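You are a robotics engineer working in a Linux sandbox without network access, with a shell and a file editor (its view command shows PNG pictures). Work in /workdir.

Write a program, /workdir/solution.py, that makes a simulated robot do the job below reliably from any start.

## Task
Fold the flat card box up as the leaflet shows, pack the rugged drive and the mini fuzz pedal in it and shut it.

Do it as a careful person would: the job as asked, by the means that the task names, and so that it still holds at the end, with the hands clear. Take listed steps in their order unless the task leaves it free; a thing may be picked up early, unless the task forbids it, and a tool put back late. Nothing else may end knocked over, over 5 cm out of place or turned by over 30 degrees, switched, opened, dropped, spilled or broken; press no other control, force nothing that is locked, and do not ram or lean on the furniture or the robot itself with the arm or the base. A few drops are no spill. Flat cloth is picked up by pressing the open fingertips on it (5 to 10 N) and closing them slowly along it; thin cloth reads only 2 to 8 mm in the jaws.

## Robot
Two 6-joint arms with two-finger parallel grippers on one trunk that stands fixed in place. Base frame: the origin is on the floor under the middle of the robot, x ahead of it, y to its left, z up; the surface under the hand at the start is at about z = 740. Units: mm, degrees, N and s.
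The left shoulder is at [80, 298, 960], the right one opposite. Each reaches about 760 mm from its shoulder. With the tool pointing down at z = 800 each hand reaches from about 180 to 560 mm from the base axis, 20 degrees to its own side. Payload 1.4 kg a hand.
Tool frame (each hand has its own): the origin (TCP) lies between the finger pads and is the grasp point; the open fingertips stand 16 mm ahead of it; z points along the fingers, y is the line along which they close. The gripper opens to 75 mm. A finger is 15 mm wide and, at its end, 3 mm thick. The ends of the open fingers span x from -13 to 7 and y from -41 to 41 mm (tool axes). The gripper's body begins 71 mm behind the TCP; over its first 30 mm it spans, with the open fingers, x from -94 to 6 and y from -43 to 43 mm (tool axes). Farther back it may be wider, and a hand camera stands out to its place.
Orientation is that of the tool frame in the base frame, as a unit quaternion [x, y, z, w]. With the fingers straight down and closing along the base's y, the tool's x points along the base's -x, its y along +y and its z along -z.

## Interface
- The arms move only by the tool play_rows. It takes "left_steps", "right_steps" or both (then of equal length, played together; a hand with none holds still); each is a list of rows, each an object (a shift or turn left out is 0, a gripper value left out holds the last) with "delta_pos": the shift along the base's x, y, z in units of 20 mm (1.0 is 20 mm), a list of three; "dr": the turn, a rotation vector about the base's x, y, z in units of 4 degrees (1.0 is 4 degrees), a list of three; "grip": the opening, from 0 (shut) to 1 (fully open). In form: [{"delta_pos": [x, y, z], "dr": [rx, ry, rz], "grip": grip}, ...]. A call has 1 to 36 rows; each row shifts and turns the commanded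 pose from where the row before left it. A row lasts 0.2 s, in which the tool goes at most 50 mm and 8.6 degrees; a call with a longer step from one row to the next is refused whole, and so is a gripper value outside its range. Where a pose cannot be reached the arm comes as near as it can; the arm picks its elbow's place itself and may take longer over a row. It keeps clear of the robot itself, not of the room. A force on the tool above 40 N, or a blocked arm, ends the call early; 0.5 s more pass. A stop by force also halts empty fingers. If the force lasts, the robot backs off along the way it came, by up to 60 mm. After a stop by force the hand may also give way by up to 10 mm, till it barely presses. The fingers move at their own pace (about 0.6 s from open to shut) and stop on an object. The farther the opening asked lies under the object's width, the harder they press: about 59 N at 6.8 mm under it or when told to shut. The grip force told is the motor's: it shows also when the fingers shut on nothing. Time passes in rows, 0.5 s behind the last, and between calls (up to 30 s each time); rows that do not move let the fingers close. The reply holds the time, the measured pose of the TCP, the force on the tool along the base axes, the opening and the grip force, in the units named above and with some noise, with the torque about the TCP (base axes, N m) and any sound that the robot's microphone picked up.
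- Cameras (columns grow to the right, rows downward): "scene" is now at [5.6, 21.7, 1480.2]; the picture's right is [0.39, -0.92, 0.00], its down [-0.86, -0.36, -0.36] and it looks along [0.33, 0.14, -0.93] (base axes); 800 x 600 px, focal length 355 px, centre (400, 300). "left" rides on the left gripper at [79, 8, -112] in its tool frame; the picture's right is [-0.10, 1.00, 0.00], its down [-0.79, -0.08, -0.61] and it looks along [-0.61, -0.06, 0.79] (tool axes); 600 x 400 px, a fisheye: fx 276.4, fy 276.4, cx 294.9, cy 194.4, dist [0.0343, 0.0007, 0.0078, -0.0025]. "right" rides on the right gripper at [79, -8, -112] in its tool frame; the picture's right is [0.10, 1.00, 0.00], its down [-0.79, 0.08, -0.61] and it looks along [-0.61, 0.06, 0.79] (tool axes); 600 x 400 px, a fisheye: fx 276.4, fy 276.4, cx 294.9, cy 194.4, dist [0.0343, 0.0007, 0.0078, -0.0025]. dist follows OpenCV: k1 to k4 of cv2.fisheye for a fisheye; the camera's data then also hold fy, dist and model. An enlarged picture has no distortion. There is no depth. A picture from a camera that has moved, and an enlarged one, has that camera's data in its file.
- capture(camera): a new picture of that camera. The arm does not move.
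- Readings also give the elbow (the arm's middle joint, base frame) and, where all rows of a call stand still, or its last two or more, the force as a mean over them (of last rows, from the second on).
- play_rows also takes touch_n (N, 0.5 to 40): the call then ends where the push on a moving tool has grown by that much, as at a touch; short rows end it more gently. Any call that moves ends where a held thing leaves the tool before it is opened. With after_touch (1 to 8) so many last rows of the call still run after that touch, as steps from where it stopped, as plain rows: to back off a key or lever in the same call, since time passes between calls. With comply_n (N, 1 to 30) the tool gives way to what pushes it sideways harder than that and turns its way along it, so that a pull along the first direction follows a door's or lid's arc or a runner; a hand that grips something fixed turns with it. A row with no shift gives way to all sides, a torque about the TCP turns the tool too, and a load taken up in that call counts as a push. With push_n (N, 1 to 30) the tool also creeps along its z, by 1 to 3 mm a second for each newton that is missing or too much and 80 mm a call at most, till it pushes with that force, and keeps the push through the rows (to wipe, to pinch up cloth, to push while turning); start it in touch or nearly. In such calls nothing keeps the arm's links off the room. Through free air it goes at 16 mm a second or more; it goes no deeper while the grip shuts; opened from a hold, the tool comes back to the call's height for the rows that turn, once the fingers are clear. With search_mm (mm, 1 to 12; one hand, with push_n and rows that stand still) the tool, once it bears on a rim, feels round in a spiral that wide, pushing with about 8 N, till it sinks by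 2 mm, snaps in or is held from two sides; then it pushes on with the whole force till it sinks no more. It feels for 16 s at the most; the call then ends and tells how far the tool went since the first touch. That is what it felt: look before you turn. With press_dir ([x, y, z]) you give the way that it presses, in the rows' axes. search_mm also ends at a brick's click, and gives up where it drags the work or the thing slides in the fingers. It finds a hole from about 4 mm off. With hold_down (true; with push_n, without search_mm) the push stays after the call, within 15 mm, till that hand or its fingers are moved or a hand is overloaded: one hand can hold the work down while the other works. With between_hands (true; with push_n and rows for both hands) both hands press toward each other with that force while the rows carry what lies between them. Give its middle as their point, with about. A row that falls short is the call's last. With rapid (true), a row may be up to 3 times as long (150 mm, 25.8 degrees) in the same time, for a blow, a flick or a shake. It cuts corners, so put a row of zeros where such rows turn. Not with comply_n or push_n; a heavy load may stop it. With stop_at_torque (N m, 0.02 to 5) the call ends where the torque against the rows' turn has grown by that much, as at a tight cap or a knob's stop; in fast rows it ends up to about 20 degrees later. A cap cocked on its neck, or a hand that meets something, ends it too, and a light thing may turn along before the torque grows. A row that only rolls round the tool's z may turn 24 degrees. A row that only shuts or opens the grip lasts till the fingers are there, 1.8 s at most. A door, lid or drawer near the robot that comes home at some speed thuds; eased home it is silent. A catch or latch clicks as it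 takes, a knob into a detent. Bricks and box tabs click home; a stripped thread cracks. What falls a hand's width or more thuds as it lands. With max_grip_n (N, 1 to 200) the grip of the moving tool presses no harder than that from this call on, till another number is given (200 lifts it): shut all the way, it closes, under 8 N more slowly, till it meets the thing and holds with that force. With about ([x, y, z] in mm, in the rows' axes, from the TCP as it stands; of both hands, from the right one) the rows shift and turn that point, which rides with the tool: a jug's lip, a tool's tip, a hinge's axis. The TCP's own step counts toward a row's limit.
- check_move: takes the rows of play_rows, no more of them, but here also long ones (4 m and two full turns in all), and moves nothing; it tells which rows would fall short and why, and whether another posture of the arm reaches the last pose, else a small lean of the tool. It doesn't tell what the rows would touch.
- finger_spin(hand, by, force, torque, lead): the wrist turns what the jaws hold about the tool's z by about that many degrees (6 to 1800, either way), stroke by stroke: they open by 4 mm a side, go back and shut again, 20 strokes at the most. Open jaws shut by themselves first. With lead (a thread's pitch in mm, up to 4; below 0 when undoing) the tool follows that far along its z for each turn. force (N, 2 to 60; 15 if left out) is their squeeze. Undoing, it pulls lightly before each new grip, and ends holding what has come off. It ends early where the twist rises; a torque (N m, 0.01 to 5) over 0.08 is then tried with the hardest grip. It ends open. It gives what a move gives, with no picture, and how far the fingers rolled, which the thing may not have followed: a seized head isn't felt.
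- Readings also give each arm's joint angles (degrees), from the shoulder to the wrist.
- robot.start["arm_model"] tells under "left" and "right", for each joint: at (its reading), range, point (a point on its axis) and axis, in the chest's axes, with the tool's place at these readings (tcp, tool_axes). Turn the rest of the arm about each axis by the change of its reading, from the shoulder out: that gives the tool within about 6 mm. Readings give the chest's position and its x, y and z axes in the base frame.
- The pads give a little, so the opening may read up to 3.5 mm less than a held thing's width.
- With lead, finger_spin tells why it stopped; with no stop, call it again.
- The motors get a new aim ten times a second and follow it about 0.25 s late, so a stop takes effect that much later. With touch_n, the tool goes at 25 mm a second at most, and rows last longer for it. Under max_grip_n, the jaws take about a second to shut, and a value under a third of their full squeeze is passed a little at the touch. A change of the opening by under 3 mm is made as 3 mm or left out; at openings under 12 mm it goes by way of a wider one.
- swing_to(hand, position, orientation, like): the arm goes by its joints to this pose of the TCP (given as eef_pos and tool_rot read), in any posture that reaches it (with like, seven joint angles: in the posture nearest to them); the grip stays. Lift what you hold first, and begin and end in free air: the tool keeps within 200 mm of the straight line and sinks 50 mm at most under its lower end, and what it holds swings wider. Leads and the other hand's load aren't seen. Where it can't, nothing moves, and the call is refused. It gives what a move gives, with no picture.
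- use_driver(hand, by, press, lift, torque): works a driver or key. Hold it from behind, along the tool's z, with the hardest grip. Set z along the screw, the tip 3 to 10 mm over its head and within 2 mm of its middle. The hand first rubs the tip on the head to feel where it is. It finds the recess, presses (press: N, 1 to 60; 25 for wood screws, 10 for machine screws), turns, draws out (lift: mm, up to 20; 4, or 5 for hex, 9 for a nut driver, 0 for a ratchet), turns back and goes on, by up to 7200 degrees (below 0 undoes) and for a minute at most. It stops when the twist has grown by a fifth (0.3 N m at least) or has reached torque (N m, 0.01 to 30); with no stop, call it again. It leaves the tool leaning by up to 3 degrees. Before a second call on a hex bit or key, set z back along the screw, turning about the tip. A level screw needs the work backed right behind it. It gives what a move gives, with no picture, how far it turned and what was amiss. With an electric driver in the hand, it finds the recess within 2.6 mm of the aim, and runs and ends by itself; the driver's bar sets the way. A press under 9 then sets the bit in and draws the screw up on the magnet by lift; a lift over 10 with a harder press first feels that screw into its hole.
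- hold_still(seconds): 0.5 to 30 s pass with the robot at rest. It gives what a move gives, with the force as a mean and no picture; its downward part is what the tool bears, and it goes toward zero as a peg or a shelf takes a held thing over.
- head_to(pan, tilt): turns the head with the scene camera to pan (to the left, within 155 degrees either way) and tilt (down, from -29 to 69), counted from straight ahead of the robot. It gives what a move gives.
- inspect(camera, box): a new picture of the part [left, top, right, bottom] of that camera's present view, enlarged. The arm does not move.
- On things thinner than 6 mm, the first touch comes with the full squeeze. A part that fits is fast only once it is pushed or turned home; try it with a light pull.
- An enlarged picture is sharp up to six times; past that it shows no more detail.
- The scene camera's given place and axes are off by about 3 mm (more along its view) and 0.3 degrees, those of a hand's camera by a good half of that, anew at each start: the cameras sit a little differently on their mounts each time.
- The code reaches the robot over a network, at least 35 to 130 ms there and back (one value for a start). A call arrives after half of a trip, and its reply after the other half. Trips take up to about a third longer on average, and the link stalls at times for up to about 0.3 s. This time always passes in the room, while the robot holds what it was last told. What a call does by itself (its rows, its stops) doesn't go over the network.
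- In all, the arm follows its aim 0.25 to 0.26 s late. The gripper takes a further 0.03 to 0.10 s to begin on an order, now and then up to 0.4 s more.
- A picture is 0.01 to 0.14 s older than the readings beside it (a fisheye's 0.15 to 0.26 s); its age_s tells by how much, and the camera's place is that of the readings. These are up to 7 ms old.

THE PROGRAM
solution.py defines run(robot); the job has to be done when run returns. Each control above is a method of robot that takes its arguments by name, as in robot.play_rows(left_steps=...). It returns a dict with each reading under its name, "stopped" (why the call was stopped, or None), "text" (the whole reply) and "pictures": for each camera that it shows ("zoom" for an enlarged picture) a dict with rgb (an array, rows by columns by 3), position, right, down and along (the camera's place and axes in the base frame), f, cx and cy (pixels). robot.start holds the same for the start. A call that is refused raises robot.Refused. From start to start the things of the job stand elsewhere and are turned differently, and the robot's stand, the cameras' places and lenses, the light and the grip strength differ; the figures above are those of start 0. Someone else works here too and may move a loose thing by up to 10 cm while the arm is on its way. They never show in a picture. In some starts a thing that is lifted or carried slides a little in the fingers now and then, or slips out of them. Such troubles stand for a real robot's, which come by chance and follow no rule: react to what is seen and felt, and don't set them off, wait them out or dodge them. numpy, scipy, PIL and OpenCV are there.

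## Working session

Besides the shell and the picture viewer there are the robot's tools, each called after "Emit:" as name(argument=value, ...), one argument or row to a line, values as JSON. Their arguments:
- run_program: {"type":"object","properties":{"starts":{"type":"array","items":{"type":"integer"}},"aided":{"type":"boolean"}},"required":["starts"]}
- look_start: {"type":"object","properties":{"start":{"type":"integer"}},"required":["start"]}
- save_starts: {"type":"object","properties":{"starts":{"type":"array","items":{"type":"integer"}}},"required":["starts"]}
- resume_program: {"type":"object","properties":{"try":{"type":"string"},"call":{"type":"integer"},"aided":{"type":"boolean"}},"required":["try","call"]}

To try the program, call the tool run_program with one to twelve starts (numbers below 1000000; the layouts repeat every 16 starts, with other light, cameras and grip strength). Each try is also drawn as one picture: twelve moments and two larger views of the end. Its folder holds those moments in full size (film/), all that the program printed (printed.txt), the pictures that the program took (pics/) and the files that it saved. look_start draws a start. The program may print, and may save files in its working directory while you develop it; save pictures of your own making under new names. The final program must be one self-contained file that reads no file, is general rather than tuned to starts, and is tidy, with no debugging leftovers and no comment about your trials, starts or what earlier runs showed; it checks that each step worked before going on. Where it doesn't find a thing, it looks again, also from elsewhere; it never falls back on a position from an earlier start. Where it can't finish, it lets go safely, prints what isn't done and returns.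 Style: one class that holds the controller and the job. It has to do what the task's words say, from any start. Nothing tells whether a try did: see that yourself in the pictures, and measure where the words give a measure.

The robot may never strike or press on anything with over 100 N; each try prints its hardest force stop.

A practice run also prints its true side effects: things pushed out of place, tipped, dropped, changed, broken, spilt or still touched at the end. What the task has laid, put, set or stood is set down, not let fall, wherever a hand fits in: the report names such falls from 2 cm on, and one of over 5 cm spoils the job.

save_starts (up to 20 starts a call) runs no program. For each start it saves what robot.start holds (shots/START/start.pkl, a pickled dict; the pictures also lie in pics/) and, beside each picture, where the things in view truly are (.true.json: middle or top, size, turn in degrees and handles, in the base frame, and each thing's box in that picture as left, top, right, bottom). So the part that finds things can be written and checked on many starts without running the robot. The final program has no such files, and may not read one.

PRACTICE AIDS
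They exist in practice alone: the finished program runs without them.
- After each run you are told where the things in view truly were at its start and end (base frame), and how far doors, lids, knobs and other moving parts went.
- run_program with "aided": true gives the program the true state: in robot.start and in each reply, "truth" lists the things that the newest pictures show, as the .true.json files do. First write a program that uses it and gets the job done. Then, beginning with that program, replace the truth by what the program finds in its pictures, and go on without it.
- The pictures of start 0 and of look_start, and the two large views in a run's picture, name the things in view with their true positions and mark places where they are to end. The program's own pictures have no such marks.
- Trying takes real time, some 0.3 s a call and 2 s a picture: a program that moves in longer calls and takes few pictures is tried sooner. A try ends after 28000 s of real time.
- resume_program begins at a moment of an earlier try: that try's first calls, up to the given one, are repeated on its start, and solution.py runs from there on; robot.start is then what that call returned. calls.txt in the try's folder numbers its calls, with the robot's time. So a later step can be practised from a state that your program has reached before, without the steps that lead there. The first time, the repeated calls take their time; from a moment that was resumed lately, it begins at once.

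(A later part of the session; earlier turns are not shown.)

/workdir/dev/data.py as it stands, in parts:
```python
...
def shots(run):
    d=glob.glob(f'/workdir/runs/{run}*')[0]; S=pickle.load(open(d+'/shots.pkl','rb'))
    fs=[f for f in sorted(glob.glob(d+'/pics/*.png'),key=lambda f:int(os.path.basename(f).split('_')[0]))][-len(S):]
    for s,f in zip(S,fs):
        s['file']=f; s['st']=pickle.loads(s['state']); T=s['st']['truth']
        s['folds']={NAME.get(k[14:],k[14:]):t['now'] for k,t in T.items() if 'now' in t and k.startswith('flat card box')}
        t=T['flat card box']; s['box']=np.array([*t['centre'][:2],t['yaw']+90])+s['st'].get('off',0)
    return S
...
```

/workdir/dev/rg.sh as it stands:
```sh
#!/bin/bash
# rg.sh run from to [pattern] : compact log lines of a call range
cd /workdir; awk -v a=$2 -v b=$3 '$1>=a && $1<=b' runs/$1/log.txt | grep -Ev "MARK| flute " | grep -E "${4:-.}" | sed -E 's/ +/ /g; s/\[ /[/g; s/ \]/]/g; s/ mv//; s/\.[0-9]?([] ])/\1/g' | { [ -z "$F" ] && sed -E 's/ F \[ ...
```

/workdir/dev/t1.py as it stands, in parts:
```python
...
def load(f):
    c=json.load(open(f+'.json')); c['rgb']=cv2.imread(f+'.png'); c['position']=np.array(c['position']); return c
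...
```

```bash
cd /workdir && cat dev/c_ctrl.py && ls runs/112_start0 | head -30
```

```text
class BoxPacker:
    def __init__(self, robot):
        self.robot = robot
        self.now = robot.start
        self.clicks = 0
        self.aim = {hand: self.read_pose(hand) for hand in HANDS}
        self.opening = {hand: 75.0 for hand in HANDS}
        self.push = {hand: np.zeros(3) for hand in HANDS}
        self.planned, self.commanded, self.sent = {}, {}, {}
        self.way = {hand: np.zeros(6) for hand in HANDS}
        self.drag = {hand: np.ones(6) for hand in HANDS}
        self.doubt = {hand: np.diag([0.3] * 3 + [0.01] * 3 + [0.1**2] * 6) for hand in HANDS}
        self.eased = {hand: True for hand in HANDS}
        self.errors = {hand: np.zeros(15) for hand in HANDS}
        self.sightings = {hand: [] for hand in HANDS}
        self.scene_shift = np.zeros(3)
        self.overview = self.box = self.bench = self.room = self.edge = None
        self.items = {}
        self.folds = {name: 0.0 for name in PANELS if name != 'floor'}

    # ---- readings

    def call(self, name, **arguments):
        reply = getattr(self.robot, name)(**arguments)
        if 'left_eef_pos' in reply:
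            self.now = reply
        self.clicks += reply['text'].count('click')
        return reply

    def read_pose(self, hand):
        return np.array(self.now[hand + '_eef_pos']), Rotation.from_quat(self.now[hand + '_tool_rot']).as_matrix()

    def joints(self, hand):
        told = np.delete(self.now[hand + '_joint angles'], 2)
        fine = inverse(hand, *self.read_pose(hand))
        return fine if np.all(abs(fine - told) < 1) else told

    def true_tcp(self, hand, q, way, errors):
        tcp, axes = forward(hand, q + errors[:6] - BACKLASH * way)
        return tcp + errors[6:9], axes

    def tip(self, hand):
        """Where the point between the fingertips truly is, and the tool's axes."""
        tcp, axes = self.true_tcp(hand, self.joints(hand), self.way[hand], self.errors[hand])
        return tcp + axes @ TCP_TO_TIP, axes

    def joints_for(self, hand, tip, axes):
        errors = self.errors[hand]
        return inverse(hand, tip - axes @ TCP_TO_TIP - errors[6:9], axes) - errors[:6]

    def reaches(self, hand, tip, axes, margin=3):
        q = self.joints_for(hand, tip, axes)
        return bool(np.all(q > JOINT_LOW + margin) and np.all(q < JOINT_HIGH - margin) and q[2] > 22 + 2 * margin
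                    and body_gap(tip, axes) > 2 * margin)

    def clears_robot(self, hand, points):
        """Ask whether the open hand keeps clear of the robot through these waypoints, with some mm to spare."""
        poses = [self.aim[hand]] + [forward(hand, self.joints_for(hand, point['at'] - [7, 0, 0], point['axes']))
                                    for point in points]
        rows = [dict(delta_pos=((at - last) / 20).tolist(), dr=(turn_of(axes @ old.T) / 4).tolist(), grip=1)
                for (last, old), (at, axes) in zip(poses, poses[1:])]
        return 'fall short' not in self.call('check_move', **{hand + '_steps': rows})['text']

    def bearing(self, hand, at):
        return atand(at[1] - SIGN[hand] * 300, at[0] - 60)

    def stretch(self, hand, at):
        return np.hypot(at[1] - SIGN[hand] * 300, at[0] - 60)

    def leaning(self, hand, points, least=0):
        """The tool leaning along the arm just enough to reach all these points."""
        bearing = self.bearing(hand, np.mean(points, 0))
        for tilt in range(least, 51, 5):
            axes = lean(tilt, bearing, bearing)
            if all(self.reaches(hand, point, axes, 7) for point in points):
                return axes
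        return None

    def stretched(self, hand, at, axes):
        """The tool's axes, leant a little along the arm if the point is otherwise just too far."""
        for tilt in range(9):
            leant = turn(rz(self.bearing(hand, at)) @ [0, -tilt, 0]) @ axes
            if self.joints_for(hand, at, leant)[2] > JOINT_LOW[2] + 4:
                return leant
        return axes

    # ---- motion

    def lead(self, hand, q, way, push):
        """How far each joint's command must lie ahead of it to overcome its friction and to give the push."""
        ahead = friction(q) * self.drag[hand] * way
        if push.any():
            ahead += np.degrees(np.degrees(jacobian(hand, q).T @ push) / 1000 / STIFFNESS)
        return ahead

    def learn(self, hand, wanted, way):
        """Kalman update of the commanded pose and the joints' friction from where a free move ended."""
        q = self.joints(hand)
        tcp, axes = forward(hand, q)
        ahead = [forward(hand, q + step) for step in 0.01 * np.eye(6)]
        rates = np.array([np.r_[at - tcp, turn_of(turned @ axes.T)] for at, turned in ahead]).T / 0.01
        slid = abs(way) == 1
        model = np.c_[np.linalg.inv(rates), -np.diag(friction(q) * way)][slid]
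        noise = np.diag(np.array([0.12, 0.2, 0.25, 0.3, 0.2, 0.2])[slid]**2)
        gain = self.doubt[hand] @ model.T @ np.linalg.inv(model @ self.doubt[hand] @ model.T + noise)
        change = gain @ np.clip(q - wanted, -2.5, 2.5)[slid]
        self.doubt[hand] -= gain @ model @ self.doubt[hand]
        self.aim[hand] = self.aim[hand][0] + change[:3], turn(change[3:6]) @ self.aim[hand][1]
        self.drag[hand] += change[6:]

    def move(self, speed=40, spin=25, free=False, by_joints=False, options=None, **paths):
        """Take the hands through their waypoints together; speed and spin are in mm and degrees a second.

        A waypoint holds any of: at (fingertip), axes, gap (opening, mm) and push (force, N)."""
        paths = {hand: path if isinstance(path, list) else [path] for hand, path in paths.items()}
        state, track = {}, {hand: [] for hand in paths}
        for hand in paths:
            at, axes = self.planned[hand][:2] if self.push[hand].any() else self.tip(hand)
            state[hand] = dict(at=at, axes=axes, gap=self.opening[hand], push=self.push[hand])
        for k in range(max(map(len, paths.values()))):
            goals = {hand: {**state[hand], **(path[k] if k < len(path) else {})} for hand, path in paths.items()}
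            seconds = 0
            for hand, goal in goals.items():
                goal['axes'] = self.stretched(hand, goal['at'], goal['axes'])
                seconds = max(seconds, np.linalg.norm(goal['at'] - state[hand]['at']) / speed, goal.pop('seconds', 0),
                              np.linalg.norm(turn_of(goal['axes'] @ state[hand]['axes'].T)) / spin,
                              abs(goal['gap'] - state[hand]['gap']) / 100,
                              np.linalg.norm(goal['push'] - state[hand]['push']) / 25)
            count = max(1, int(np.ceil(seconds / 0.2 - 0.2)))
            for hand, goal in goals.items():
                old = state[hand]
                swing = turn_of(goal['axes'] @ old['axes'].T)
                ends = [self.joints_for(hand, end['at'], end['axes']) for end in (old, goal)]
                for part in np.arange(1, count + 1) / count:
                    at, gap, push = (old[key] + part * (goal[key] - old[key]) for key in ('at', 'gap', 'push'))
                    q = (ends[0] + part * (ends[1] - ends[0]) if by_joints
                         else self.joints_for(hand, at, turn(part * swing) @ old['axes']))
                    if not (np.all(q > JOINT_LOW - 2) and np.all(q < JOINT_HIGH + 2)):
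                        raise RuntimeError(f'the {hand} hand does not reach {np.round(at)} {q}')
                    track[hand].append((q, gap, push))
            state = goals
        for steps in track.values():
            steps += steps[-1:] * (2 if speed > 80 else 1 if free else 0)
        try:
            self.play(track, free, options or {})
        except RuntimeError:
            self.push = {hand: np.zeros(3) for hand in HANDS}
            raise
        for hand, goal in state.items():
            self.planned[hand] = goal['at'], goal['axes'], track[hand][-1][0]

    def play(self, track, free, options):
        """Send joint tracks as rows, each joint led by its friction. An idle arm is eased into its friction."""
        commands, ends = {}, {}
        count = max(map(len, track.values()))
        for hand in HANDS:
            q = self.joints(hand)
            if hand in track:
                slack, way = self.way[hand], np.zeros(6)
                last = q - BACKLASH * slack
                if self.push[hand].any():
                    last, way = self.planned[hand][2], slack * (not self.eased[hand])
                commands[hand] = []
                for q, gap, push in track[hand]:
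                    way, slack = (np.clip(old + (q - last) / 0.08, -1, 1) for old in (way, slack))
                    last, motor = q, q + BACKLASH * slack
                    commands[hand].append((motor + self.lead(hand, q, way, push), gap))
                ends[hand] = motor, way
                self.way[hand], self.push[hand], self.eased[hand] = slack, push, False
            elif not self.eased[hand]:
                commands[hand] = [(q + self.lead(hand, q, np.zeros(6), self.push[hand]), self.opening[hand])] * count
                self.eased[hand] = True
        self.commanded.update({hand: commands[hand][-1] for hand in commands})
        if self.send(commands, options, 0 if free else 2) and free:
            for hand in ends:
                self.learn(hand, *ends[hand])

    def rows_for(self, commands):
        """The rows that take the commanded poses through these joint angles, and which command each row serves."""
        rows, served = {hand: [] for hand in commands}, []
        for k, together in enumerate(zip(*commands.values())):
            steps = {}
            for hand, (q, gap) in zip(commands, together):
                tcp, axes = forward(hand, np.clip(q, JOINT_LOW + 0.5, JOINT_HIGH - 0.5))
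                while body_gap(tcp + axes @ TCP_TO_TIP, axes, max(gap, self.opening[hand])) < 5:
                    tcp[0] += 1
                steps[hand] = tcp - self.aim[hand][0], turn_of(axes @ self.aim[hand][1].T), gap
                self.aim[hand] = tcp, axes
            parts = 1 + int(max(max(np.linalg.norm(shift) / 49, np.linalg.norm(swing) / 8.5)
                                for shift, swing, _ in steps.values()))
            for hand, (shift, swing, gap) in steps.items():
                row = dict(delta_pos=(shift / parts / 20).tolist(), dr=(swing / parts / 4).tolist())
                if gap != self.sent.get(hand):
                    row['grip'] = float(np.clip(gap / 75, 0, 1))
                    self.opening[hand] = self.sent[hand] = gap
                rows[hand] += [row] * parts
            served += [k] * parts
        return rows, served

    def send(self, commands, options, jolts):
        """Play joint commands, going on after so many stops by force; tells whether all went as commanded."""
        rows, served = self.rows_for(commands)
        whole = True
        for first in range(0, len(served), 36):
            reply = self.call('play_rows', **{hand + '_steps': rows[hand][first:first + 36] for hand in rows}, **options)
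            if reply['stopped']:
                for hand in HANDS:
                    self.aim[hand], self.eased[hand] = self.read_pose(hand), False
                    self.doubt[hand] += np.diag([30.0] * 3 + [1.0] * 3 + [0] * 6)
                self.sent = {}
                # Card that gives way in the jaws also counts as a lost thing; callers check their grip themselves.
                jolts -= 'left the tool' not in reply['stopped']
                if jolts < 0:
                    raise RuntimeError(reply['stopped'])
                row = re.search(r'row (\d+)', reply['stopped'])
                done = served[min(first + (int(row[1]) if row else 36), len(served)) - 1]
                rest = {hand: commands.get(hand, [self.commanded[hand]] * (served[-1] + 1))[done:] for hand in HANDS}
                self.send({hand: [(q, steps[0][1]) for q in np.linspace(self.joints(hand), steps[0][0], 5)[1:-1]] + steps
                           for hand, steps in rest.items()}, options, jolts)
                return False
            for hand in rows:
                self.doubt[hand] += np.diag([0.15] * 3 + [0.001] * 3 + [0] * 6)
                if hand + ' hand out of reach' in reply['text']:
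                    self.anchor(hand)
                    whole = False
        return whole

    def anchor(self, hand):
        """After rows that fell short the commanded pose is unknown: command the present one outright."""
        tcp, axes = self.aim[hand] = self.read_pose(hand)
        self.eased[hand], self.sent = False, {}
        try:
            self.call('swing_to', hand=hand, position=tcp.tolist(), like=list(self.now[hand + '_joint angles']),
                      orientation=Rotation.from_matrix(axes).as_quat().tolist())
        except self.robot.Refused:
            self.doubt[hand] += np.diag([100.0] * 3 + [9.0] * 3 + [0] * 6)

    def go(self, hand, at, axes, gap=None, speed=60, spin=30, by_joints=False, within=None, push=None):
        """Move through free air; with within, correct until the fingertip is that near."""
        point = dict(at=np.asarray(at, float), axes=axes, gap=self.opening[hand] if gap is None else gap,
                     push=np.zeros(3))
        self.move(speed, spin, True, by_joints, **{hand: dict(point)})
        for _ in range(3 if within else 0):
            if np.linalg.norm(self.tip(hand)[0] - at) < within:
                break
            self.move(speed, spin, True, **{hand: dict(point, seconds=0.4)})

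    def follow(self, hand, points, within=3.5, most=6, speed=20):
        """Go through waypoints against a load, pushing up to most N harder where the fingertip stays behind."""
        extra = 0
        for point in points:
            way = point.pop('way', point['push'])
            way = way / np.linalg.norm(way)
            for _ in range(4):
                self.move(speed, **{hand: dict(point, push=point['push'] + extra * way)})
                lack = (point['at'] + FLEX * self.push[hand] - self.tip(hand)[0]) @ way
                extra = np.clip(extra + np.clip(0.2 * lack, -1.5, 1.5), 0.5 - point['push'] @ way, most)
                if lack < within:
                    break

    def travel(self, **spots):
        self.move(150, 40, True, True, **spots)

    def rise(self, hand, height=85):
        """Take the push off and go straight up, drawing in as far as the arm's reach needs."""
        at, axes = self.tip(hand)
        above = np.r_[at[:2], max(at[2], TABLE + height)]
        for _ in range(20):
            if not self.joints_for(hand, above, axes)[2] > 24:
                above -= rz(self.bearing(hand, at)) @ [5, 0, 0]
        self.move(80, 25, **{hand: [dict(at=at, axes=axes, push=0 * UP), dict(at=above)]})

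    def width(self, hand):
        return self.now[hand + '_gripper_width']

    def park(self, *hands):
        self.move(200, 40, True, True, **{hand: dict(at=PARKED[hand], axes=DOWN) for hand in hands})

    def withdraw(self, height=110):
        """Let go, rise clear and take both hands out of the head's view."""
        busy = [hand for hand in HANDS if np.linalg.norm(self.tip(hand)[0] - PARKED[hand]) > 60]
        for hand in sorted(busy, key=lambda name: -self.push[name][2]):
            if 1 < self.width(hand) < 70:
                self.move(**{hand: [dict(gap=min(self.width(hand) + 35, 75)), dict(seconds=0.4)]})
            self.rise(hand, height)
            self.park(hand)

    # ---- the box's frame

    def on_box(self, x, y, z=0.0):
        return placed(self.box, [x, y, z])

    def in_box(self, point):
        return unplaced(self.box, point)

    def fingertip(self, hand, finger):
        at, axes = self.tip(hand)
        return self.in_box(at + finger * self.width(hand) / 2 * axes[:, 1])

    def spot(self, at, axes, gap=0, finger=0, push=(0, 0, 0), **more):
        """A waypoint from the box's frame; finger +1 or -1 puts that one of the open fingers at the point."""
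        axes = rz(self.box[2]) @ axes
        return dict(at=self.on_box(*at) - finger * gap / 2 * axes[:, 1], axes=axes, gap=gap,
                    push=rz(self.box[2]) @ push, **more)

calls.txt
film
film.png
log.txt
pics
printed.txt
shots.pkl
solution.py
states.pkl
```

```bash
cd /workdir && cat dev/c_see.py && cat dev/z_dev.py && ls runs/112_start0/pics | tail -12
```

```text
    # ---- pictures

    def picture(self, reply, name):
        camera = dict(reply['pictures'][name])
        u, _, v = np.linalg.svd(np.array([camera['right'], camera['down'], camera['along']]).T)
        camera.update(axes=u @ v, position=np.array(camera['position'], float))
        rgb = camera['rgb'].astype(np.float32)
        camera['light'] = rgb.mean(-1)
        red, green, blue = np.moveaxis(rgb, -1, 0) / (camera['light'] + 15)
        camera.update(card=red - blue, pedal=blue - green, drive=red - green + rgb[..., 0] / 200,
                      scale=camera['f'] / (camera['position'][2] - TABLE) * 0.9)
        return camera

    def look(self, at=None, span=300):
        """A picture from the head: the whole view, or an enlarged one span mm high round a point."""
        if at is None:
            camera = self.overview = self.picture(self.call('capture', camera='scene'), 'scene')
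        else:
            view = self.overview
            half = np.clip(span / 2 * view['f'] / ((at - view['position']) @ view['axes'][:, 2]), 50, 290)
            half = np.array([half * 4 / 3, half])
            middle = np.clip(project(view, at), half, [800, 600] - half)
            frame = [int(value) for value in (*(middle - half), *(middle + half))]
            camera = self.picture(self.call('inspect', camera='scene', box=frame), 'zoom')
        return dict(camera, position=camera['position'] + self.scene_shift)

    def from_above(self, camera, image):
        """The picture as a map of the table, indexed like MAP."""
        pixels = np.float32(project(camera, MAP))
        return cv2.remap(cv2.GaussianBlur(image, (0, 0), 1.5 * camera['scale']), pixels, None, cv2.INTER_LINEAR,
                         borderMode=cv2.BORDER_REPLICATE)

    def search(self, camera, tint, solids, names, pose, reach, sweep):
        """The pose within reach mm and sweep degrees at which a thing's outline stands out best."""
        slopes = np.array(np.gradient(self.from_above(camera, camera[tint])))
        slopes /= np.linalg.norm(slopes, axis=0) + 0.03
        near = np.linalg.norm(MAP[..., :2] - pose[:2], axis=2) < reach
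        best = -np.inf, pose
        for heading in pose[2] + np.arange(-sweep, sweep + 1, 3):
            eye = unplaced([*pose[:2], heading], camera['position'])
            points, ways = silhouette(solids, names, eye)
            flat = cast(points, eye)
            normals = outward(cast(points + ways, eye) - flat)
            cells = np.rint(rz(heading)[:2, :2] @ flat.T / CELL).astype(int)
            half, scores = abs(cells).max(), 0
            for slope, parts in zip(slopes, rz(heading)[:2, :2] @ normals.T):
                kernel = np.zeros((2 * half + 1,) * 2, np.float32)
                np.add.at(kernel, tuple(cells + half), -parts / len(parts))
                scores += cv2.filter2D(slope, -1, kernel)[near]
            if scores.max() > best[0]:
                best = scores.max(), np.array([*MAP[near][scores.argmax(), :2], heading])
        return best[1]

    def fit_rim(self, camera, tint, outline, place, count, radii):
        """Fit count numbers, with which place(numbers, points) lays an outline on the picture's edges.

        Gives the numbers, how many of the outline's points agree, and the numbers' covariance."""
        numbers = np.zeros(count)
        for radius in radii:
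            rim, ways = outline
            pixels = project(camera, place(numbers, rim))
            normals = -outward(project(camera, place(numbers, rim + ways)) - pixels)
            steps = np.arange(-radius - 3, radius + 3.1, 0.5)
            lines = pixels[:, None] + normals[:, None] * steps[:, None]
            drop = np.nan_to_num(-gaussian_filter1d(sample(camera[tint], lines, np.nan), 1.5, axis=1, order=1))
            drop *= np.roll(sample(camera['light'], lines), -5, 1) > 30
            best = drop[:, 6:-6].argmax(1) + 6
            before, peak, after = (drop[np.arange(len(best)), best + k] for k in (-1, 0, 1))
            found = (peak > 0.02) & (peak > before) & (peak > after)
            if found.sum() < 20:
                return numbers, 0, None
            offset = steps[best] + 0.25 * (before - after) / (before - 2 * peak + after - 1e-9)
            edges, normals, rim = (pixels + normals * offset[:, None])[found], normals[found], rim[found]
            fit = least_squares(
                lambda x: np.r_[((project(camera, place(x, rim)) - edges) * normals).sum(1), 0.02 * x],
                numbers, loss='cauchy', f_scale=radius / 8)
            numbers = fit.x
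        agreeing = int((abs(fit.fun[:-count]) < max(0.8, 1.1 * camera['scale'])).sum())
        return numbers, agreeing, np.linalg.inv(fit.jac.T @ fit.jac)

    def locate(self, camera, tint, solids, names, pose, reach, sweep, give=lambda points: 0):
        """A thing's pose, the share of its outline that the picture bears out, and how far the outline had to give.

        give(points) is the one way in which the outline may differ from the solids'."""
        pose = self.search(camera, tint, solids, names, pose, reach, sweep)
        outline = silhouette(solids, names, unplaced(pose, camera['position']))
        radii = [round(max(camera['scale'], 0.8) * radius) for radius in (9, 5, 3)]
        change, agreeing, _ = self.fit_rim(
            camera, tint, outline, lambda x, points: placed(pose + x[:3], points + x[3] * give(points)), 4, radii)
        return pose + change[:3], agreeing / len(outline[0]), change[3]

    def fluted_angle(self, camera, name):
        """A panel's fold angle, from where the flutes in its cut edge show; None if they don't."""
        corners = np.array(PANELS[name][3])
        runs = [np.linspace(a, b, int(abs(b[0] - a[0]))) for a, b in zip(corners, corners[1:])
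                if abs(b[0] - a[0]) > 1.5 * abs(b[1] - a[1])]
        edge = np.concatenate(runs)
        shifts = np.arange(-3.75, 3.8, 0.75) if 'ear' in name else np.zeros(1)
        rows = np.array([[np.c_[edge, np.full(len(edge), z + shift)] for shift in shifts] for z in (0.75, 2.25)])
        angles, scores = np.arange(-45.0, 140), []
        for angle in angles:
            points = placed(self.box, folded(name, {**self.folds, name: angle}, rows)[0])
            low, high = np.log(sample(camera['light'], project(camera, points)) + 10)
            waves = np.exp(2j * np.pi * edge[:, 0] / FLUTE)
            parts = np.cumsum([len(run) for run in runs[:-1]])
            strength = sum(abs(part @ (wave - wave.mean()))
                           for part, wave in zip(np.split(high - low, parts, 1), np.split(waves, parts)))
            scores.append((strength * (1 - 0.03 * abs(shifts))).max() / len(edge))
        self.score = max(scores), max(s for a, s in zip(angles, scores) if abs(a - angles[np.argmax(scores)]) > 12)
        self.note('flute', name, angles[np.argmax(scores)], int(100*self.score[0]), int(100*self.score[1]))
        return angles[np.argmax(scores)] if max(scores) > 0.14 else None

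    def outlined_angles(self, camera, names, **ranges):
        """The fold angles, from their ranges, with which the named panels' outline fits the picture best."""
        eye = self.in_box(camera['position'])
        tint = cv2.GaussianBlur(camera['card'], (0, 0), camera['scale'])

        def score(angles):
            points, ways = silhouette(box_solids({**self.folds, **dict(zip(ranges, angles))}), names, eye)
            pixels = project(camera, placed(self.box, points))
            normals = 2 * camera['scale'] * outward(project(camera, placed(self.box, points + ways)) - pixels)
            contrast = sample(tint, pixels + normals, np.nan) - sample(tint, pixels - normals, np.nan)
            return np.nansum(np.tanh(contrast / 0.3) - 0.35)
        return dict(zip(ranges, max(product(*ranges.values()), key=score)))

    def hand_view(self, hand):
        """A picture from a hand, placed where that camera truly is as far as the arm's errors are known."""
        self.call('hold_still', seconds=0.5)
        camera = self.picture(self.call('capture', camera=hand), hand)
        tcp, axes = forward(hand, self.joints(hand))
        camera['arm'] = self.joints(hand), self.way[hand].copy(), (camera['position'] - tcp) @ axes, axes.T @ camera['axes']
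        camera['position'], camera['axes'] = self.camera_pose(hand, camera['arm'], self.errors[hand])
        return camera

    def camera_pose(self, hand, arm, errors):
        q, way, mount, mount_axes = arm
        tcp, axes = self.true_tcp(hand, q, way, errors)
        return tcp + axes @ (mount + errors[9:12]), axes @ turn(errors[12:]) @ mount_axes

    def sight_blank(self, hand):
        """Learn the arm's errors from where its camera sees the flat blank."""
        camera = self.hand_view(hand)
        eye = camera['position']
        rim, ways = silhouette(box_solids({}), PANELS, self.in_box(eye))
        first = np.zeros(3)
        if len(self.sightings[hand]) < 2:
            warmth = cv2.GaussianBlur(np.clip(camera['card'], 0, 0.7), (0, 0), 3)
            inner, outer = (placed(self.box, rim + side * np.cross(ways, UP))[::2] - eye for side in (-9, 9))
            grid = np.stack(np.meshgrid(*[np.arange(-8, 8.1, 2)] * 3), -1).reshape(-1, 3)
            first = max(grid, key=lambda x: np.nansum(sample(warmth, project(camera, inner @ turn(x) + eye), np.nan)
                                                      - sample(warmth, project(camera, outer @ turn(x) + eye), np.nan)))

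        def place(x, points):
            return (placed(self.box, points) - eye - x[:3]) @ turn(first + x[3:]) + eye
        x, agreeing, spread = self.fit_rim(camera, 'card', (rim, ways), place, 6, (20, 14, 9, 6, 4, 4))
        if agreeing < 70:
            return
        weight = np.linalg.cholesky(np.linalg.inv(spread + np.diag([0.6**2] * 3 + [0.17**2] * 3))).T
        self.sightings[hand].append((camera['arm'], eye + x[:3], turn(first + x[3:]) @ camera['axes'], weight))
        self.fit_errors(hand)

    def fit_errors(self, hand):
        usual = np.array([1, 1.5, 1.5, 4, 4, 4, 6, 6, 2, 1.7, 1.7, 1.7, 0.2, 0.2, 0.2])

        def misfit(errors):
            parts = [errors / usual]
            for arm, position, axes, weight in self.sightings[hand]:
                at, model_axes = self.camera_pose(hand, arm, errors)
                parts.append(weight @ np.r_[position - at, turn_of(axes @ model_axes.T)])
            return np.concatenate(parts)
        self.errors[hand] = least_squares(misfit, self.errors[hand], loss='soft_l1', f_scale=2).x

    def calibrate(self, hand, views):
        """Sight the flat blank from several postures; sightings count only if the blank lay still meanwhile."""
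        s, known = SIGN[hand], len(self.sightings[hand])
        for _ in range(3):
            before = self.box
            for x, y, z, tilt, roll, spin in views:
                at = placed(self.bench, [x, s * y, z])
                for more in range(0, 51 - tilt, 10):
                    axes = rz(self.bearing(hand, at)) @ ry(-tilt - more) @ rx(s * roll) @ rz(s * spin) @ DOWN
                    if self.reaches(hand, at, axes, 8):
                        self.travel(**{hand: dict(at=at, axes=axes, gap=0)})
                        self.sight_blank(hand)
                        break
            self.park(hand)
            self.find_box(PANELS)
            if abs(self.box - before).max() < 3 and len(self.sightings[hand]) > known + len(views) / 2:
                return
            del self.sightings[hand][known:]
            self.fit_errors(hand)
        raise RuntimeError(f'the {hand} hand does not see the blank')

    # ---- finding things

    def find_blank(self):
        solids = box_solids({})
        for pan, tilt in ((10, 62), (30, 55), (-15, 55)):
            self.call('head_to', pan=pan, tilt=tilt)
            self.box = self.search(self.look(), 'card', solids, PANELS, np.array([430.0, 100, 0]), 450, 180)
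            self.box, share, height = self.locate(self.look(self.on_box(50, 0), 560), 'card', solids, PANELS, self.box,
                                                  30, 6, lambda points: UP)
            if share > 0.45:
                self.scene_shift[2] -= height
                return
        raise RuntimeError('the flat box is not to be seen')

    def find_box(self, names, middle=(50, 0, 0), span=430):
        """Find the box again by the named panels, whose fold angles are certain; gives the picture."""
        solids = box_solids(self.folds)
        for _ in range(3):
            camera = self.look(self.on_box(*middle), span)
            pose, share, _ = self.locate(camera, 'card', solids, names, self.box, 50, 21)
            self.note('box', pose, share)
            if share > 0.45:
                self.box = pose
                return camera
            self.box = self.search(self.look(), 'card', solids, names, self.box, 250, 75)
        raise RuntimeError('the box is not to be seen')

    def find_item(self, name):
        """Look for an item with the head, then with the hands from over the table."""
        solids = item_solids(name)
        near, reach = (self.items[name], 200) if name in self.items else (np.array([440.0, 0, 0]), 350)
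        for reach in (reach, 450):
            pose = self.search(self.look(), name, solids, solids, near, reach, 90)
            if self.sight_item(name, self.look(placed(pose, [0, 0, 0]), 260), pose, 30):
                return
        for hand, x in product(HANDS[::-1], (300, 430)):
            at = np.array([x, 60 + SIGN[hand] * 230, TABLE + 200])
            self.travel(**{hand: dict(at=at, axes=self.leaning(hand, [at]), gap=75)})
            found = self.sight_item(name, self.hand_view(hand), np.r_[at[:2], 0], 250)
            self.park(hand)
            if found:
                return
        raise RuntimeError(f'the {name} is not to be seen')

    def sight_item(self, name, camera, pose, reach):
        solids = item_solids(name)
        pose = self.search(camera, name, solids, solids, pose, reach, 90)
        pose, share, growth = self.locate(camera, name, solids, solids, pose, 20, 9,
                                          lambda points: points * [2, 2, 0] / ITEMS[name])
        self.note('item', name, pose, int(100*share), growth)
        seen = share > 0.5 and abs(growth) < 2.5
        if seen:
            self.items[name] = pose
        return seen

    def item_area(self, name):
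        return placed(self.items[name], item_solids(name)[name])

    def map_table(self):
        """Find the table's near edge and how much room there is at each place between the things that stay."""
        camera = self.look(np.array([430.0, 40, TABLE]), 800)
        card, pedal, light = (self.from_above(camera, camera[tint]) for tint in ('card', 'pedal', 'light'))
        blank = [placed(self.box, corners) for corners in box_solids({}).values()]
        loose = covered(blank, 12) | covered(map(self.item_area, ITEMS), 33)
        beside = covered(blank, 40) & ~loose
        slopes = np.gradient(np.log(light + 20))
        steps = np.median(slopes[0][:, abs(MAP[0, :, 1] - 50) < 300], axis=1)
        self.edge = MAP[np.where(MAP[:, 0, 0] < self.box[0], steps, 0).argmax(), 0, 0]
        odd = (np.hypot(card - np.median(card[beside]), pedal - np.median(pedal[beside])) > 0.2) | (np.hypot(*slopes) > 0.09)
        odd = cv2.morphologyEx(np.uint8(odd & ~loose & (MAP[..., 0] > self.edge + 10)), cv2.MORPH_OPEN, np.ones((2, 2)))
        self.room = distances(odd == 0)

    def choose_bench(self, nearer=0):
        """The pose for the work: near where both hands reach best, well on the table and clear of other things."""
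        def cost(pose):
            area = covered([placed(pose, corners) for corners in (*box_solids({}).values(), ELBOW_ROOM)])
            return np.linalg.norm(pose - best) + np.maximum(8 - self.room[area], 0).sum() / 10
        best = BENCH - [nearer / 2, 0, 0]
        self.bench = min((np.maximum(BENCH + [-x, y, 0], [self.edge + 70, 0, 0])
                          for x in range(0, nearer + 9, 4) for y in range(0, 21, 5)), key=cost)

STRICT=False; WATCH={}; TRIES=None
import sys, pickle, base64, traceback, zlib
np.set_printoptions(precision=1, suppress=True, linewidth=220)
SHORT={'left side':'ls','right side':'rs','left front ear':'lf','right front ear':'rf','left back ear':'lb','right back ear':'rb','front wall':'F','wall top':'T','inner wall':'I','back wall':'B','lid':'L','lid flap':'fl','left lid wing':'lw','right lid wing':'rw'}
def hull(h,q,g=0):
    L,A=links(h,q); M=MIRROR if h=='right' else np.eye(3); f=M@rz(-q[0])@ry(q[1]+q[2]+q[3]-180)@[40,0,0]; t=L[4]+A@TCP_TO_TIP
    S=[(L[2],40),(L[3],40),(L[2]+f,45),(L[3]+f,45),((L[2]+L[3])/2+f,45),(.25*L[1]+.75*L[2],35)]+[(t+A@p,r) for p,r in (([-41,0,-145],36),([-65,0,-102],45),([-18,0,-102],45),([-25,g/2,-60],28),([-5,g/2,-25],14),([82,SIGN[h]*8,-128],28),([-25,-g/2,-60],28),([-5,-g/2,-25],14))]
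    return np.array([p for p,r in S]),np.array([r for p,r in S])
def clearance(ql,qr,gl=0,gr=0):
    (a,ra),(b,rb)=hull('left',ql,gl),hull('right',qr,gr); g=np.linalg.norm(a[:,None]-b,axis=2)-ra[:,None]-rb
    return round(g.min()),*map(int,np.unravel_index(g.argmin(),g.shape))
class Dev(BoxPacker):
    def clear(self,track):
        n=max(map(len,track.values())); out=[]
        for lead in (0,1):
            def row(h,k):
                q,g,p=track[h][k] if h in track else (self.joints(h),self.opening[h],self.push[h])
                w=np.clip((q-(track[h][k-1][0] if k else self.joints(h)))/.08,-1,1) if h in track else np.zeros(6)
                return q+lead*self.lead(h,q,w,p),g
            out.append(min(clearance(l[0],r[0],l[1],r[1]) for l,r in ((row('left',k),row('right',k)) for k in range(n))))
        return out
    def play(self,track,*a):
        c=self.clear(track)
        if c[0][0]<12 or c[1][0]<0: self.note('CLEAR',c)
        return super().play(track,*a)
    def __init__(self, robot):
        super().__init__(robot)
        self.n=0; self.truth={t['name']:t for t in robot.start.get('truth') or []}; self.states={}; self.shots=[]
        self.out=open('log.txt','w'); self.seen={}; self.done=[]
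        if STATE:
            self.__dict__.update(pickle.loads(zlib.decompress(base64.b64decode(STATE))))
            if self.room is not None: self.room=np.float32(self.room)
    def note(self,*a):
        print(self.n,*[round(x,1) if isinstance(x,float) else x for x in a],file=self.out,flush=True)
    def dump(self,full=False):
        d={k:v for k,v in self.__dict__.items() if k not in('robot','now','out','states','shots')}
        if d['room'] is not None: d['room']=np.uint8(np.clip(d['room'],0,80)) if full else None
        if d['overview']: d['overview']={k:v for k,v in d['overview'].items() if np.ndim(v)<2 or k=='axes'}
        return pickle.dumps(d)
    def mark(self,name):
        self.states[name]=(self.n,self.dump(True)); pickle.dump(self.states,open('states.pkl','wb')); self.note('=== MARK',name,'t',self.now['t'])
    def call(self,name,**kw):
        r=super().call(name,**kw); self.n+=1
        if r['stopped']: self.note('STOPPED',r['stopped'])
        extra=[l for l in r['text'].split('\n') if not l.startswith(('t:','left_','right_','left joints','right joints','chest','head pan','taken','stops so far','stopped in')) and 'times; it has' not in l]
        if extra: self.note('TEXT',extra)
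        if STRICT and (r['stopped'] and 'left the tool' not in r['stopped'] or 'leant' in r['text'] or 'out of reach' in r['text']): raise RuntimeError('stop')
        if r.get('pictures'):
            self.seen={t['name']:t for t in r.get('truth') or []}; self.truth.update(self.seen)
            for k,c in r['pictures'].items():
                self.shots.append(dict(n=self.n,cam=k,truth=self.seen,now={a:b for a,b in self.now.items() if a not in('pictures','truth','text')},state=self.dump()))
            pickle.dump(self.shots,open('shots.pkl','wb'))
        return r
    def move(self,*a,**kw):
        super().move(*a,**kw); r=self.now
        if VERBOSE:
            for h in HANDS:
                if h in kw:
                    w=[x for x in (kw[h] if isinstance(kw[h],list) else [kw[h]]) if 'at' in x]
                    p=self.tip(h)[0]; B=rz(self.box[2]) if self.box is not None else np.eye(3)
                    self.note('  mv',sys._getframe(1).f_code.co_name,h[0],self.in_box(p) if self.box is not None else p,'err',(p-w[-1]['at'])@B if w else '','F',np.array(r[h+'_ft_force'])@B,'w',r[h+'_gripper_width'])
        if sys._getframe(1).f_code.co_name in WATCH: self.snap('',*WATCH[sys._getframe(1).f_code.co_name])
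    def attempt(self,what,act,check,*a):
        def act2():
            self.k=getattr(self,'k',0)+1; self.mark(f'a{self.k}'); self.note('TRY',what)
            try: act()
            except RuntimeError as e: self.note('TROUBLE',[(f.name,f.lineno) for f in traceback.extract_tb(e.__traceback__)][1:],repr(e)); self.snap('trouble'); raise
        def check2():
            ok=check(); self.note('CHECK',what,ok if not isinstance(ok,dict) else 'pic',self.versus()); return ok
        return super().attempt(what,act2,check2,*([TRIES] if TRIES else a))
    def versus(self):
        N={'front wall':'front','wall top':'top','inner wall':'inner','back wall':'back','lid flap':'flap','left lid wing':'left wing','right lid wing':'right wing'}
        out=[]
        for k,v in SHORT.items():
            t=self.truth.get('flat card box '+k); e=self.folds[N.get(k,k)]
            if t and (abs(t['now'])>2 or e): out.append(f"{v}={t['now']:.0f}/{e:.0f}")
        b=self.truth.get('flat card box')
        if b and self.box is not None: out.append(f"box {self.box} err {self.box-[*b['centre'][:2],b['yaw']+90]} t{b['tilt']}")
        return ' '.join(out)
    def job(self,until=None):
        for stage in self.stages():
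            n=stage.__name__
            if n in self.done: continue
            self.mark(n)
            if n==until: return
            stage(); self.done.append(n)
    def tell(self,full=False):
        b=self.seen.get('flat card box'); now={SHORT[k[14:]]:round(t['now']) for k,t in sorted(self.seen.items()) if k[14:] in SHORT}
        if b: now['box']=f"{[int(x) for x in b['centre']]},{b['yaw']+90:.0f},t{b['tilt']}"
        old=self.__dict__.setdefault('told',{}); out=' '.join(f'{k}={v}' for k,v in now.items() if v!=(0 if full else old.get(k,0))); old.update(now); return out
    def fin(self,h,finger=0):
        p,A=self.tip(h); return self.in_box(p+finger*A[:,1]*self.now[h+'_gripper_width']/2),np.array(self.now[h+'_ft_force'])@rz(self.box[2])
    def cheat(self):
        self.look(self.on_box(0,0,20),330); t=self.seen.get('flat card box')
        if t: self.box=np.array([*t['centre'][:2],t['yaw']+90])+self.off
        self.note('CHEAT',self.tell(True))
    def peek(self,at=(0,0,20),span=330):
        self.look(self.on_box(*at),span); return self.tell()
    def snap(self,label='',at=(0,0,20),span=330,cam=None,box=None):
        if cam and box: self.call('inspect',camera=cam,box=box)
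        elif cam: self.call('capture',camera=cam)
        else: self.look(self.on_box(*at),span)
        self.note('SNAP',label,self.tell())

def run(robot):
    d=Dev(robot)
    try: experiment(d)
    except Exception as e: d.note('EXC',[(f.name,f.lineno) for f in traceback.extract_tb(e.__traceback__)][1:],repr(e)); print('EXC')
    d.mark('end')
454_zoom.json
454_zoom.png
480_zoom.json
480_zoom.png
481_zoom.json
481_zoom.png
495_zoom.json
495_zoom.png
521_zoom.json
521_zoom.png
528_zoom.json
528_zoom.png
```

```bash
cd /workdir && ls runs/112_start0/pics | wc -l; grep -n "" runs/112_start0/calls.txt | sed -n '476,482p' | cut -c1-200; W=200 dev/rg.sh 112_start0 425 455; ls runs/112_start0/film
```

```text
268
476:476 840.9 s play_rows
477:477 842.6 s play_rows
478:478 842.7 s inspect
479:479 844.7 s play_rows
480:480 845.6 s play_rows
481:481 849.2 s play_rows
482:482 850.8 s play_rows
425 lock_front l [-52 58 15] err [-0 8 -10] w 38.2
426 lock_front l [-54 58 12] err [-0 8 -8] w 32.7
427 lock_front l [-56 58 10] err [1 8 -5] w 23.7
428 lock_front l [-59 57 10] err [3 7 -3] w 18.9
429 lock_front l [-63 57 10] err [-2 7 -2] w 8.7
430 lock_front l [-63 58 10] err [-1 8 -3] w 9.9
431 TEXT ['heard: click, click']
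431 lock_front l [-64 58 9] err [-4 8 -4] w 14.0
432 lock_front l [-63 57 9] err [0 7 -4] w 8.5
433 lock_front l [-62 55 12] err w 40.5
434 withdraw l [-62 55 11] err w 75.0
435 rise l [-58 54 110] err [3 -1 0] w 75.0
436 park l [-129 317 221] err [-1 -1 1] w 75.0
437 rise r [17 -38 108] err [4 -2 -1] w 0.0
438 park r [-177 -439 220] err [1 -0 0] w 0.0
439 box [400 69 3] 0.9
440 CHECK locking the front wall True ls=88/89 rs=-0/89 lf=90/0 lb=93/94 rb=0/94 F=90/89 T=74/85 I=19/95 box [400 69 3] err [-3 2 -0] t0
440 TRY bending the back wall
441 travel l [-63 30 77] err [-0 0 -1] w 29.9
442 go l [-64 31 52] err [-1 1 -1] w 29.9
443 go l [-65 30 12] err [-2 0 -1] w 29.9
444 go l [-62 30 14] err [1 0 0] w 29.9
445 take_tray l [-62 28 13] err [0 -1 -0] w 8.5
446 go l [-63 30 14] err [-0 0 -0] w 8.5
448 bend_back l [-61 32 29] err [-1 2 -2] w 8.5
449 release_tray l [-65 33 12] err [-2 3 -2] w 30.1
450 withdraw l [-65 34 11] err w 65.5
451 rise l [-61 33 110] err [4 -0 0] w 65.5
452 park l [-136 308 222] err [-0 0 2] w 65.5
453 box [381 75 0] 0.8
453 CHECK bending the back wall True ls=88/89 rs=-0/89 lf=90/0 lb=93/94 rb=0/94 F=90/89 T=76/85 I=19/95 B=0/10 box [381 75 0] err [-2 2 -0] t0
453 TRY folding the wings and the flap in
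454 travel r [-17 -35 77] err [-5 -5 -7] w 0.0
455 hold_floor r [-12 -31 10] err [-0 -1 -1] w 0.0
00_0s.png
01_55s.png
02_134s.png
03_199s.png
04_293s.png
05_369s.png
06_477s.png
07_570s.png
08_603s.png
09_633s.png
10_742s.png
11_855s.png
```

View /workdir/runs/112_start0/pics/521_zoom.png

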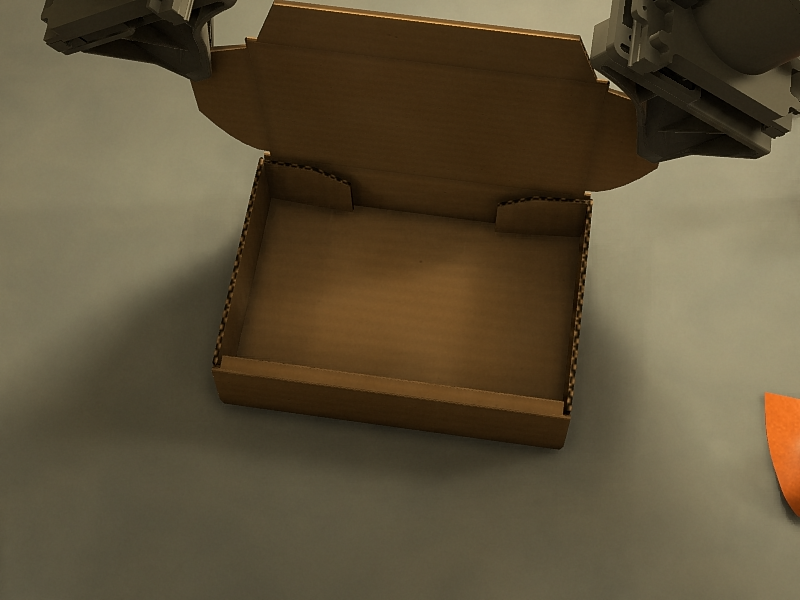

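```bash
cd /workdir && python3 -c "
import pickle
S=pickle.load(open('runs/112_start0/shots.pkl','rb'))
for s in S:
    if s['n']==478:
        print({k:v for k,v in s['now'].items() if 'right' in k or k in('t','stopped')})
        print({k:(v.get('now'),v.get('centre')) for k,v in s['truth'].items() if 'box' in k})
"; grep -h "raise_lid r" runs/11[012]_*/log.txt | awk '{print $NF}' | tr '\n' ' '; python3 -c "
from PIL import Image
im=Image.open('/workdir/runs/112_start0/pics/521_zoom.png').crop((540,0,800,220)).resize((1040,880),Image.LANCZOS)
from PIL import ImageEnhance
ImageEnhance.Brightness(im).enhance(2).save('/workdir/pics/m.png')"
```

```text
{'stopped': None, 't': 842.6, 'right_eef_pos': [444.2, -50.9, 876.3], 'right_tool_rot': [0.684, -0.667, -0.208, -0.21], 'right_ft_force': [-0.6, -0.9, -4.1], 'right_mean force': [-0.68, -1.04, -3.66], 'right_wrist_torque': [0.11, -0.02, -0.05], 'right_gripper_width': 26.0, 'right_finger_force': 0.0, 'right_joint angles': [26.5, 33.5, 0.0, 86.7, 43.1, 59.5, -60.3], 'right_elbow': [208.0, -225.8, 1180.1], "right joints allow a turn about the tool's z of": [180.0, -50.0]}
{'flat card box': (None, [385.0, 71.0, 742.0]), 'flat card box inside': (None, None), 'flat card box right lid wing': (0.2, [448.0, -30.0, 849.0]), 'flat card box left lid wing': (-0.5, [442.0, 176.0, 848.0]), 'flat card box lid': (5.5, [445.0, 73.0, 846.0]), 'flat card box lid flap': (-1.4, [438.0, 73.0, 924.0]), 'flat card box right back ear': (94.1, [448.0, 5.0, 763.0]), 'flat card box left back ear': (93.6, [445.0, 140.0, 764.0]), 'flat card box right side': (89.6, [388.0, -21.0, 764.0]), 'flat card box left side': (88.5, [383.0, 163.0, 763.0]), 'flat card box back wall': (90.3, [452.0, 73.0, 763.0]), 'flat card box right front ear': (89.6, [323.0, 5.0,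 764.0]), 'flat card box left front ear': (89.5, [320.0, 134.0, 764.0])}
2.1 2.2 2.1 2.2 2.2 2.0 2.0 2.1 2.1 26.0 2.2 2.2 2.3 2.0 
```

View /workdir/pics/m.png

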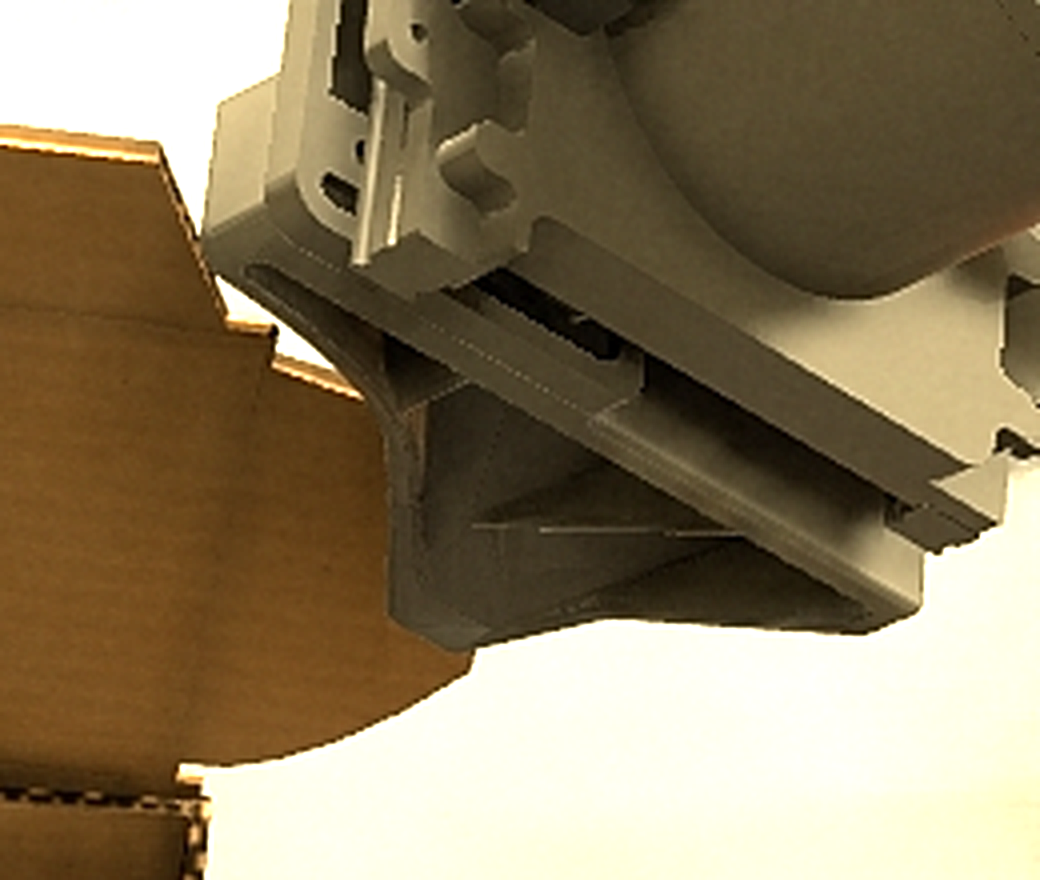

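```bash
cd /workdir && F=1 W=170 dev/rg.sh 112_start0 360 370; echo; F=1 W=170 dev/rg.sh 112_start7 423 429; echo; F=1 W=170 dev/rg.sh 111_start11 459 464; echo; grep -h STOPPED runs/11[012]_*/log.txt | grep -v "left the tool" | cut -c1-150
```

```text
360 travel l [-129 10 72] err [-0 0 -0] F [0 -1 2] w 74.1
361 pry l [-130 11 22] err [-1 1 0] F [0 -0 2] w 74.1
362 go l [-129 10 9] err [0 0 0] F [0 -1 3] w 74.1
363 pry l [-132 12 2] err [-2 2 2] F [0 -0 9] w 73.8
364 pry l [-133 12 0] err [-3 2 -0] F [-1 1 28] w 73.6
364 tilt 4 2 0
365 STOPPED stopped in row 2 (left hand): the force on the tool passed its limit at 40 N (the readings are from after the stop); the commanded pose is now the measured on
366 pry l [-133 11 -0] err [-8 1 -1] F [-4 1 26] w 55.7
367 pry l [-118 11 10] err [-2 1 -8] F [-4 3 22] w 31.5
368 pry l [-137 11 72] err [-7 1 -2] F [5 -5 -0] w 75.0
369 rise l [-137 14 106] err [0 2 -3] F [0 0 -4] w 75.0
370 park l [-128 319 217] err [-4 3 -2] F [6 -0 1] w 75.0

423 travel r [-14 -31 82] err [-2 -1 -3] F [0 -1 3] w 0.0
424 hold_floor r [-14 -31 10] err [-2 -1 -1] F [1 0 4] w 0.0
425 hold_floor r [-18 -36 1] err [-6 -6 -2] F [-3 -1 24] w 0.0
426 STOPPED stopped in row 4 (right hand): the force on the tool passed its limit at 40 N (the readings are from after the stop); the commanded pose is now the measured o
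427 release_wing l [80 121 121] err [0 -1 4] F [-9 -4 0] w 50.5
428 park l [-135 306 224] err [-0 -0 4] F [5 1 2] w 50.5
429 rise r [-19 -40 104] err [-0 -3 -5] F [0 -0 -4] w 0.0

459 hold_floor r [-14 -34 10] err [-2 -4 -1] F [-0 1 2] w 0.0
460 hold_floor r [-20 -35 0] err [-8 -5 -3] F [-3 -3 25] w 0.0
461 STOPPED stopped in row 3 (right hand): the force on the tool passed its limit at 40 N (the readings are from after the stop); the commanded pose is now the measured o
462 release_wing l [78 122 117] err [-1 -0 1] F [-10 -5 -0] w 50.2
463 park l [-134 305 222] err [-0 -0 2] F [6 0 1] w 50.2
464 rise r [-28 -39 102] err [-5 -1 -7] F [0 -0 -4] w 0.0

461 STOPPED stopped in row 3 (right hand): the force on the tool passed its limit at 40 N (the readings are from after the stop); the commanded pose i
365 STOPPED stopped in row 2 (left hand): the force on the tool passed its limit at 40 N (the readings are from after the stop); the commanded pose is
426 STOPPED stopped in row 4 (right hand): the force on the tool passed its limit at 40 N (the readings are from after the stop); the commanded pose i
```

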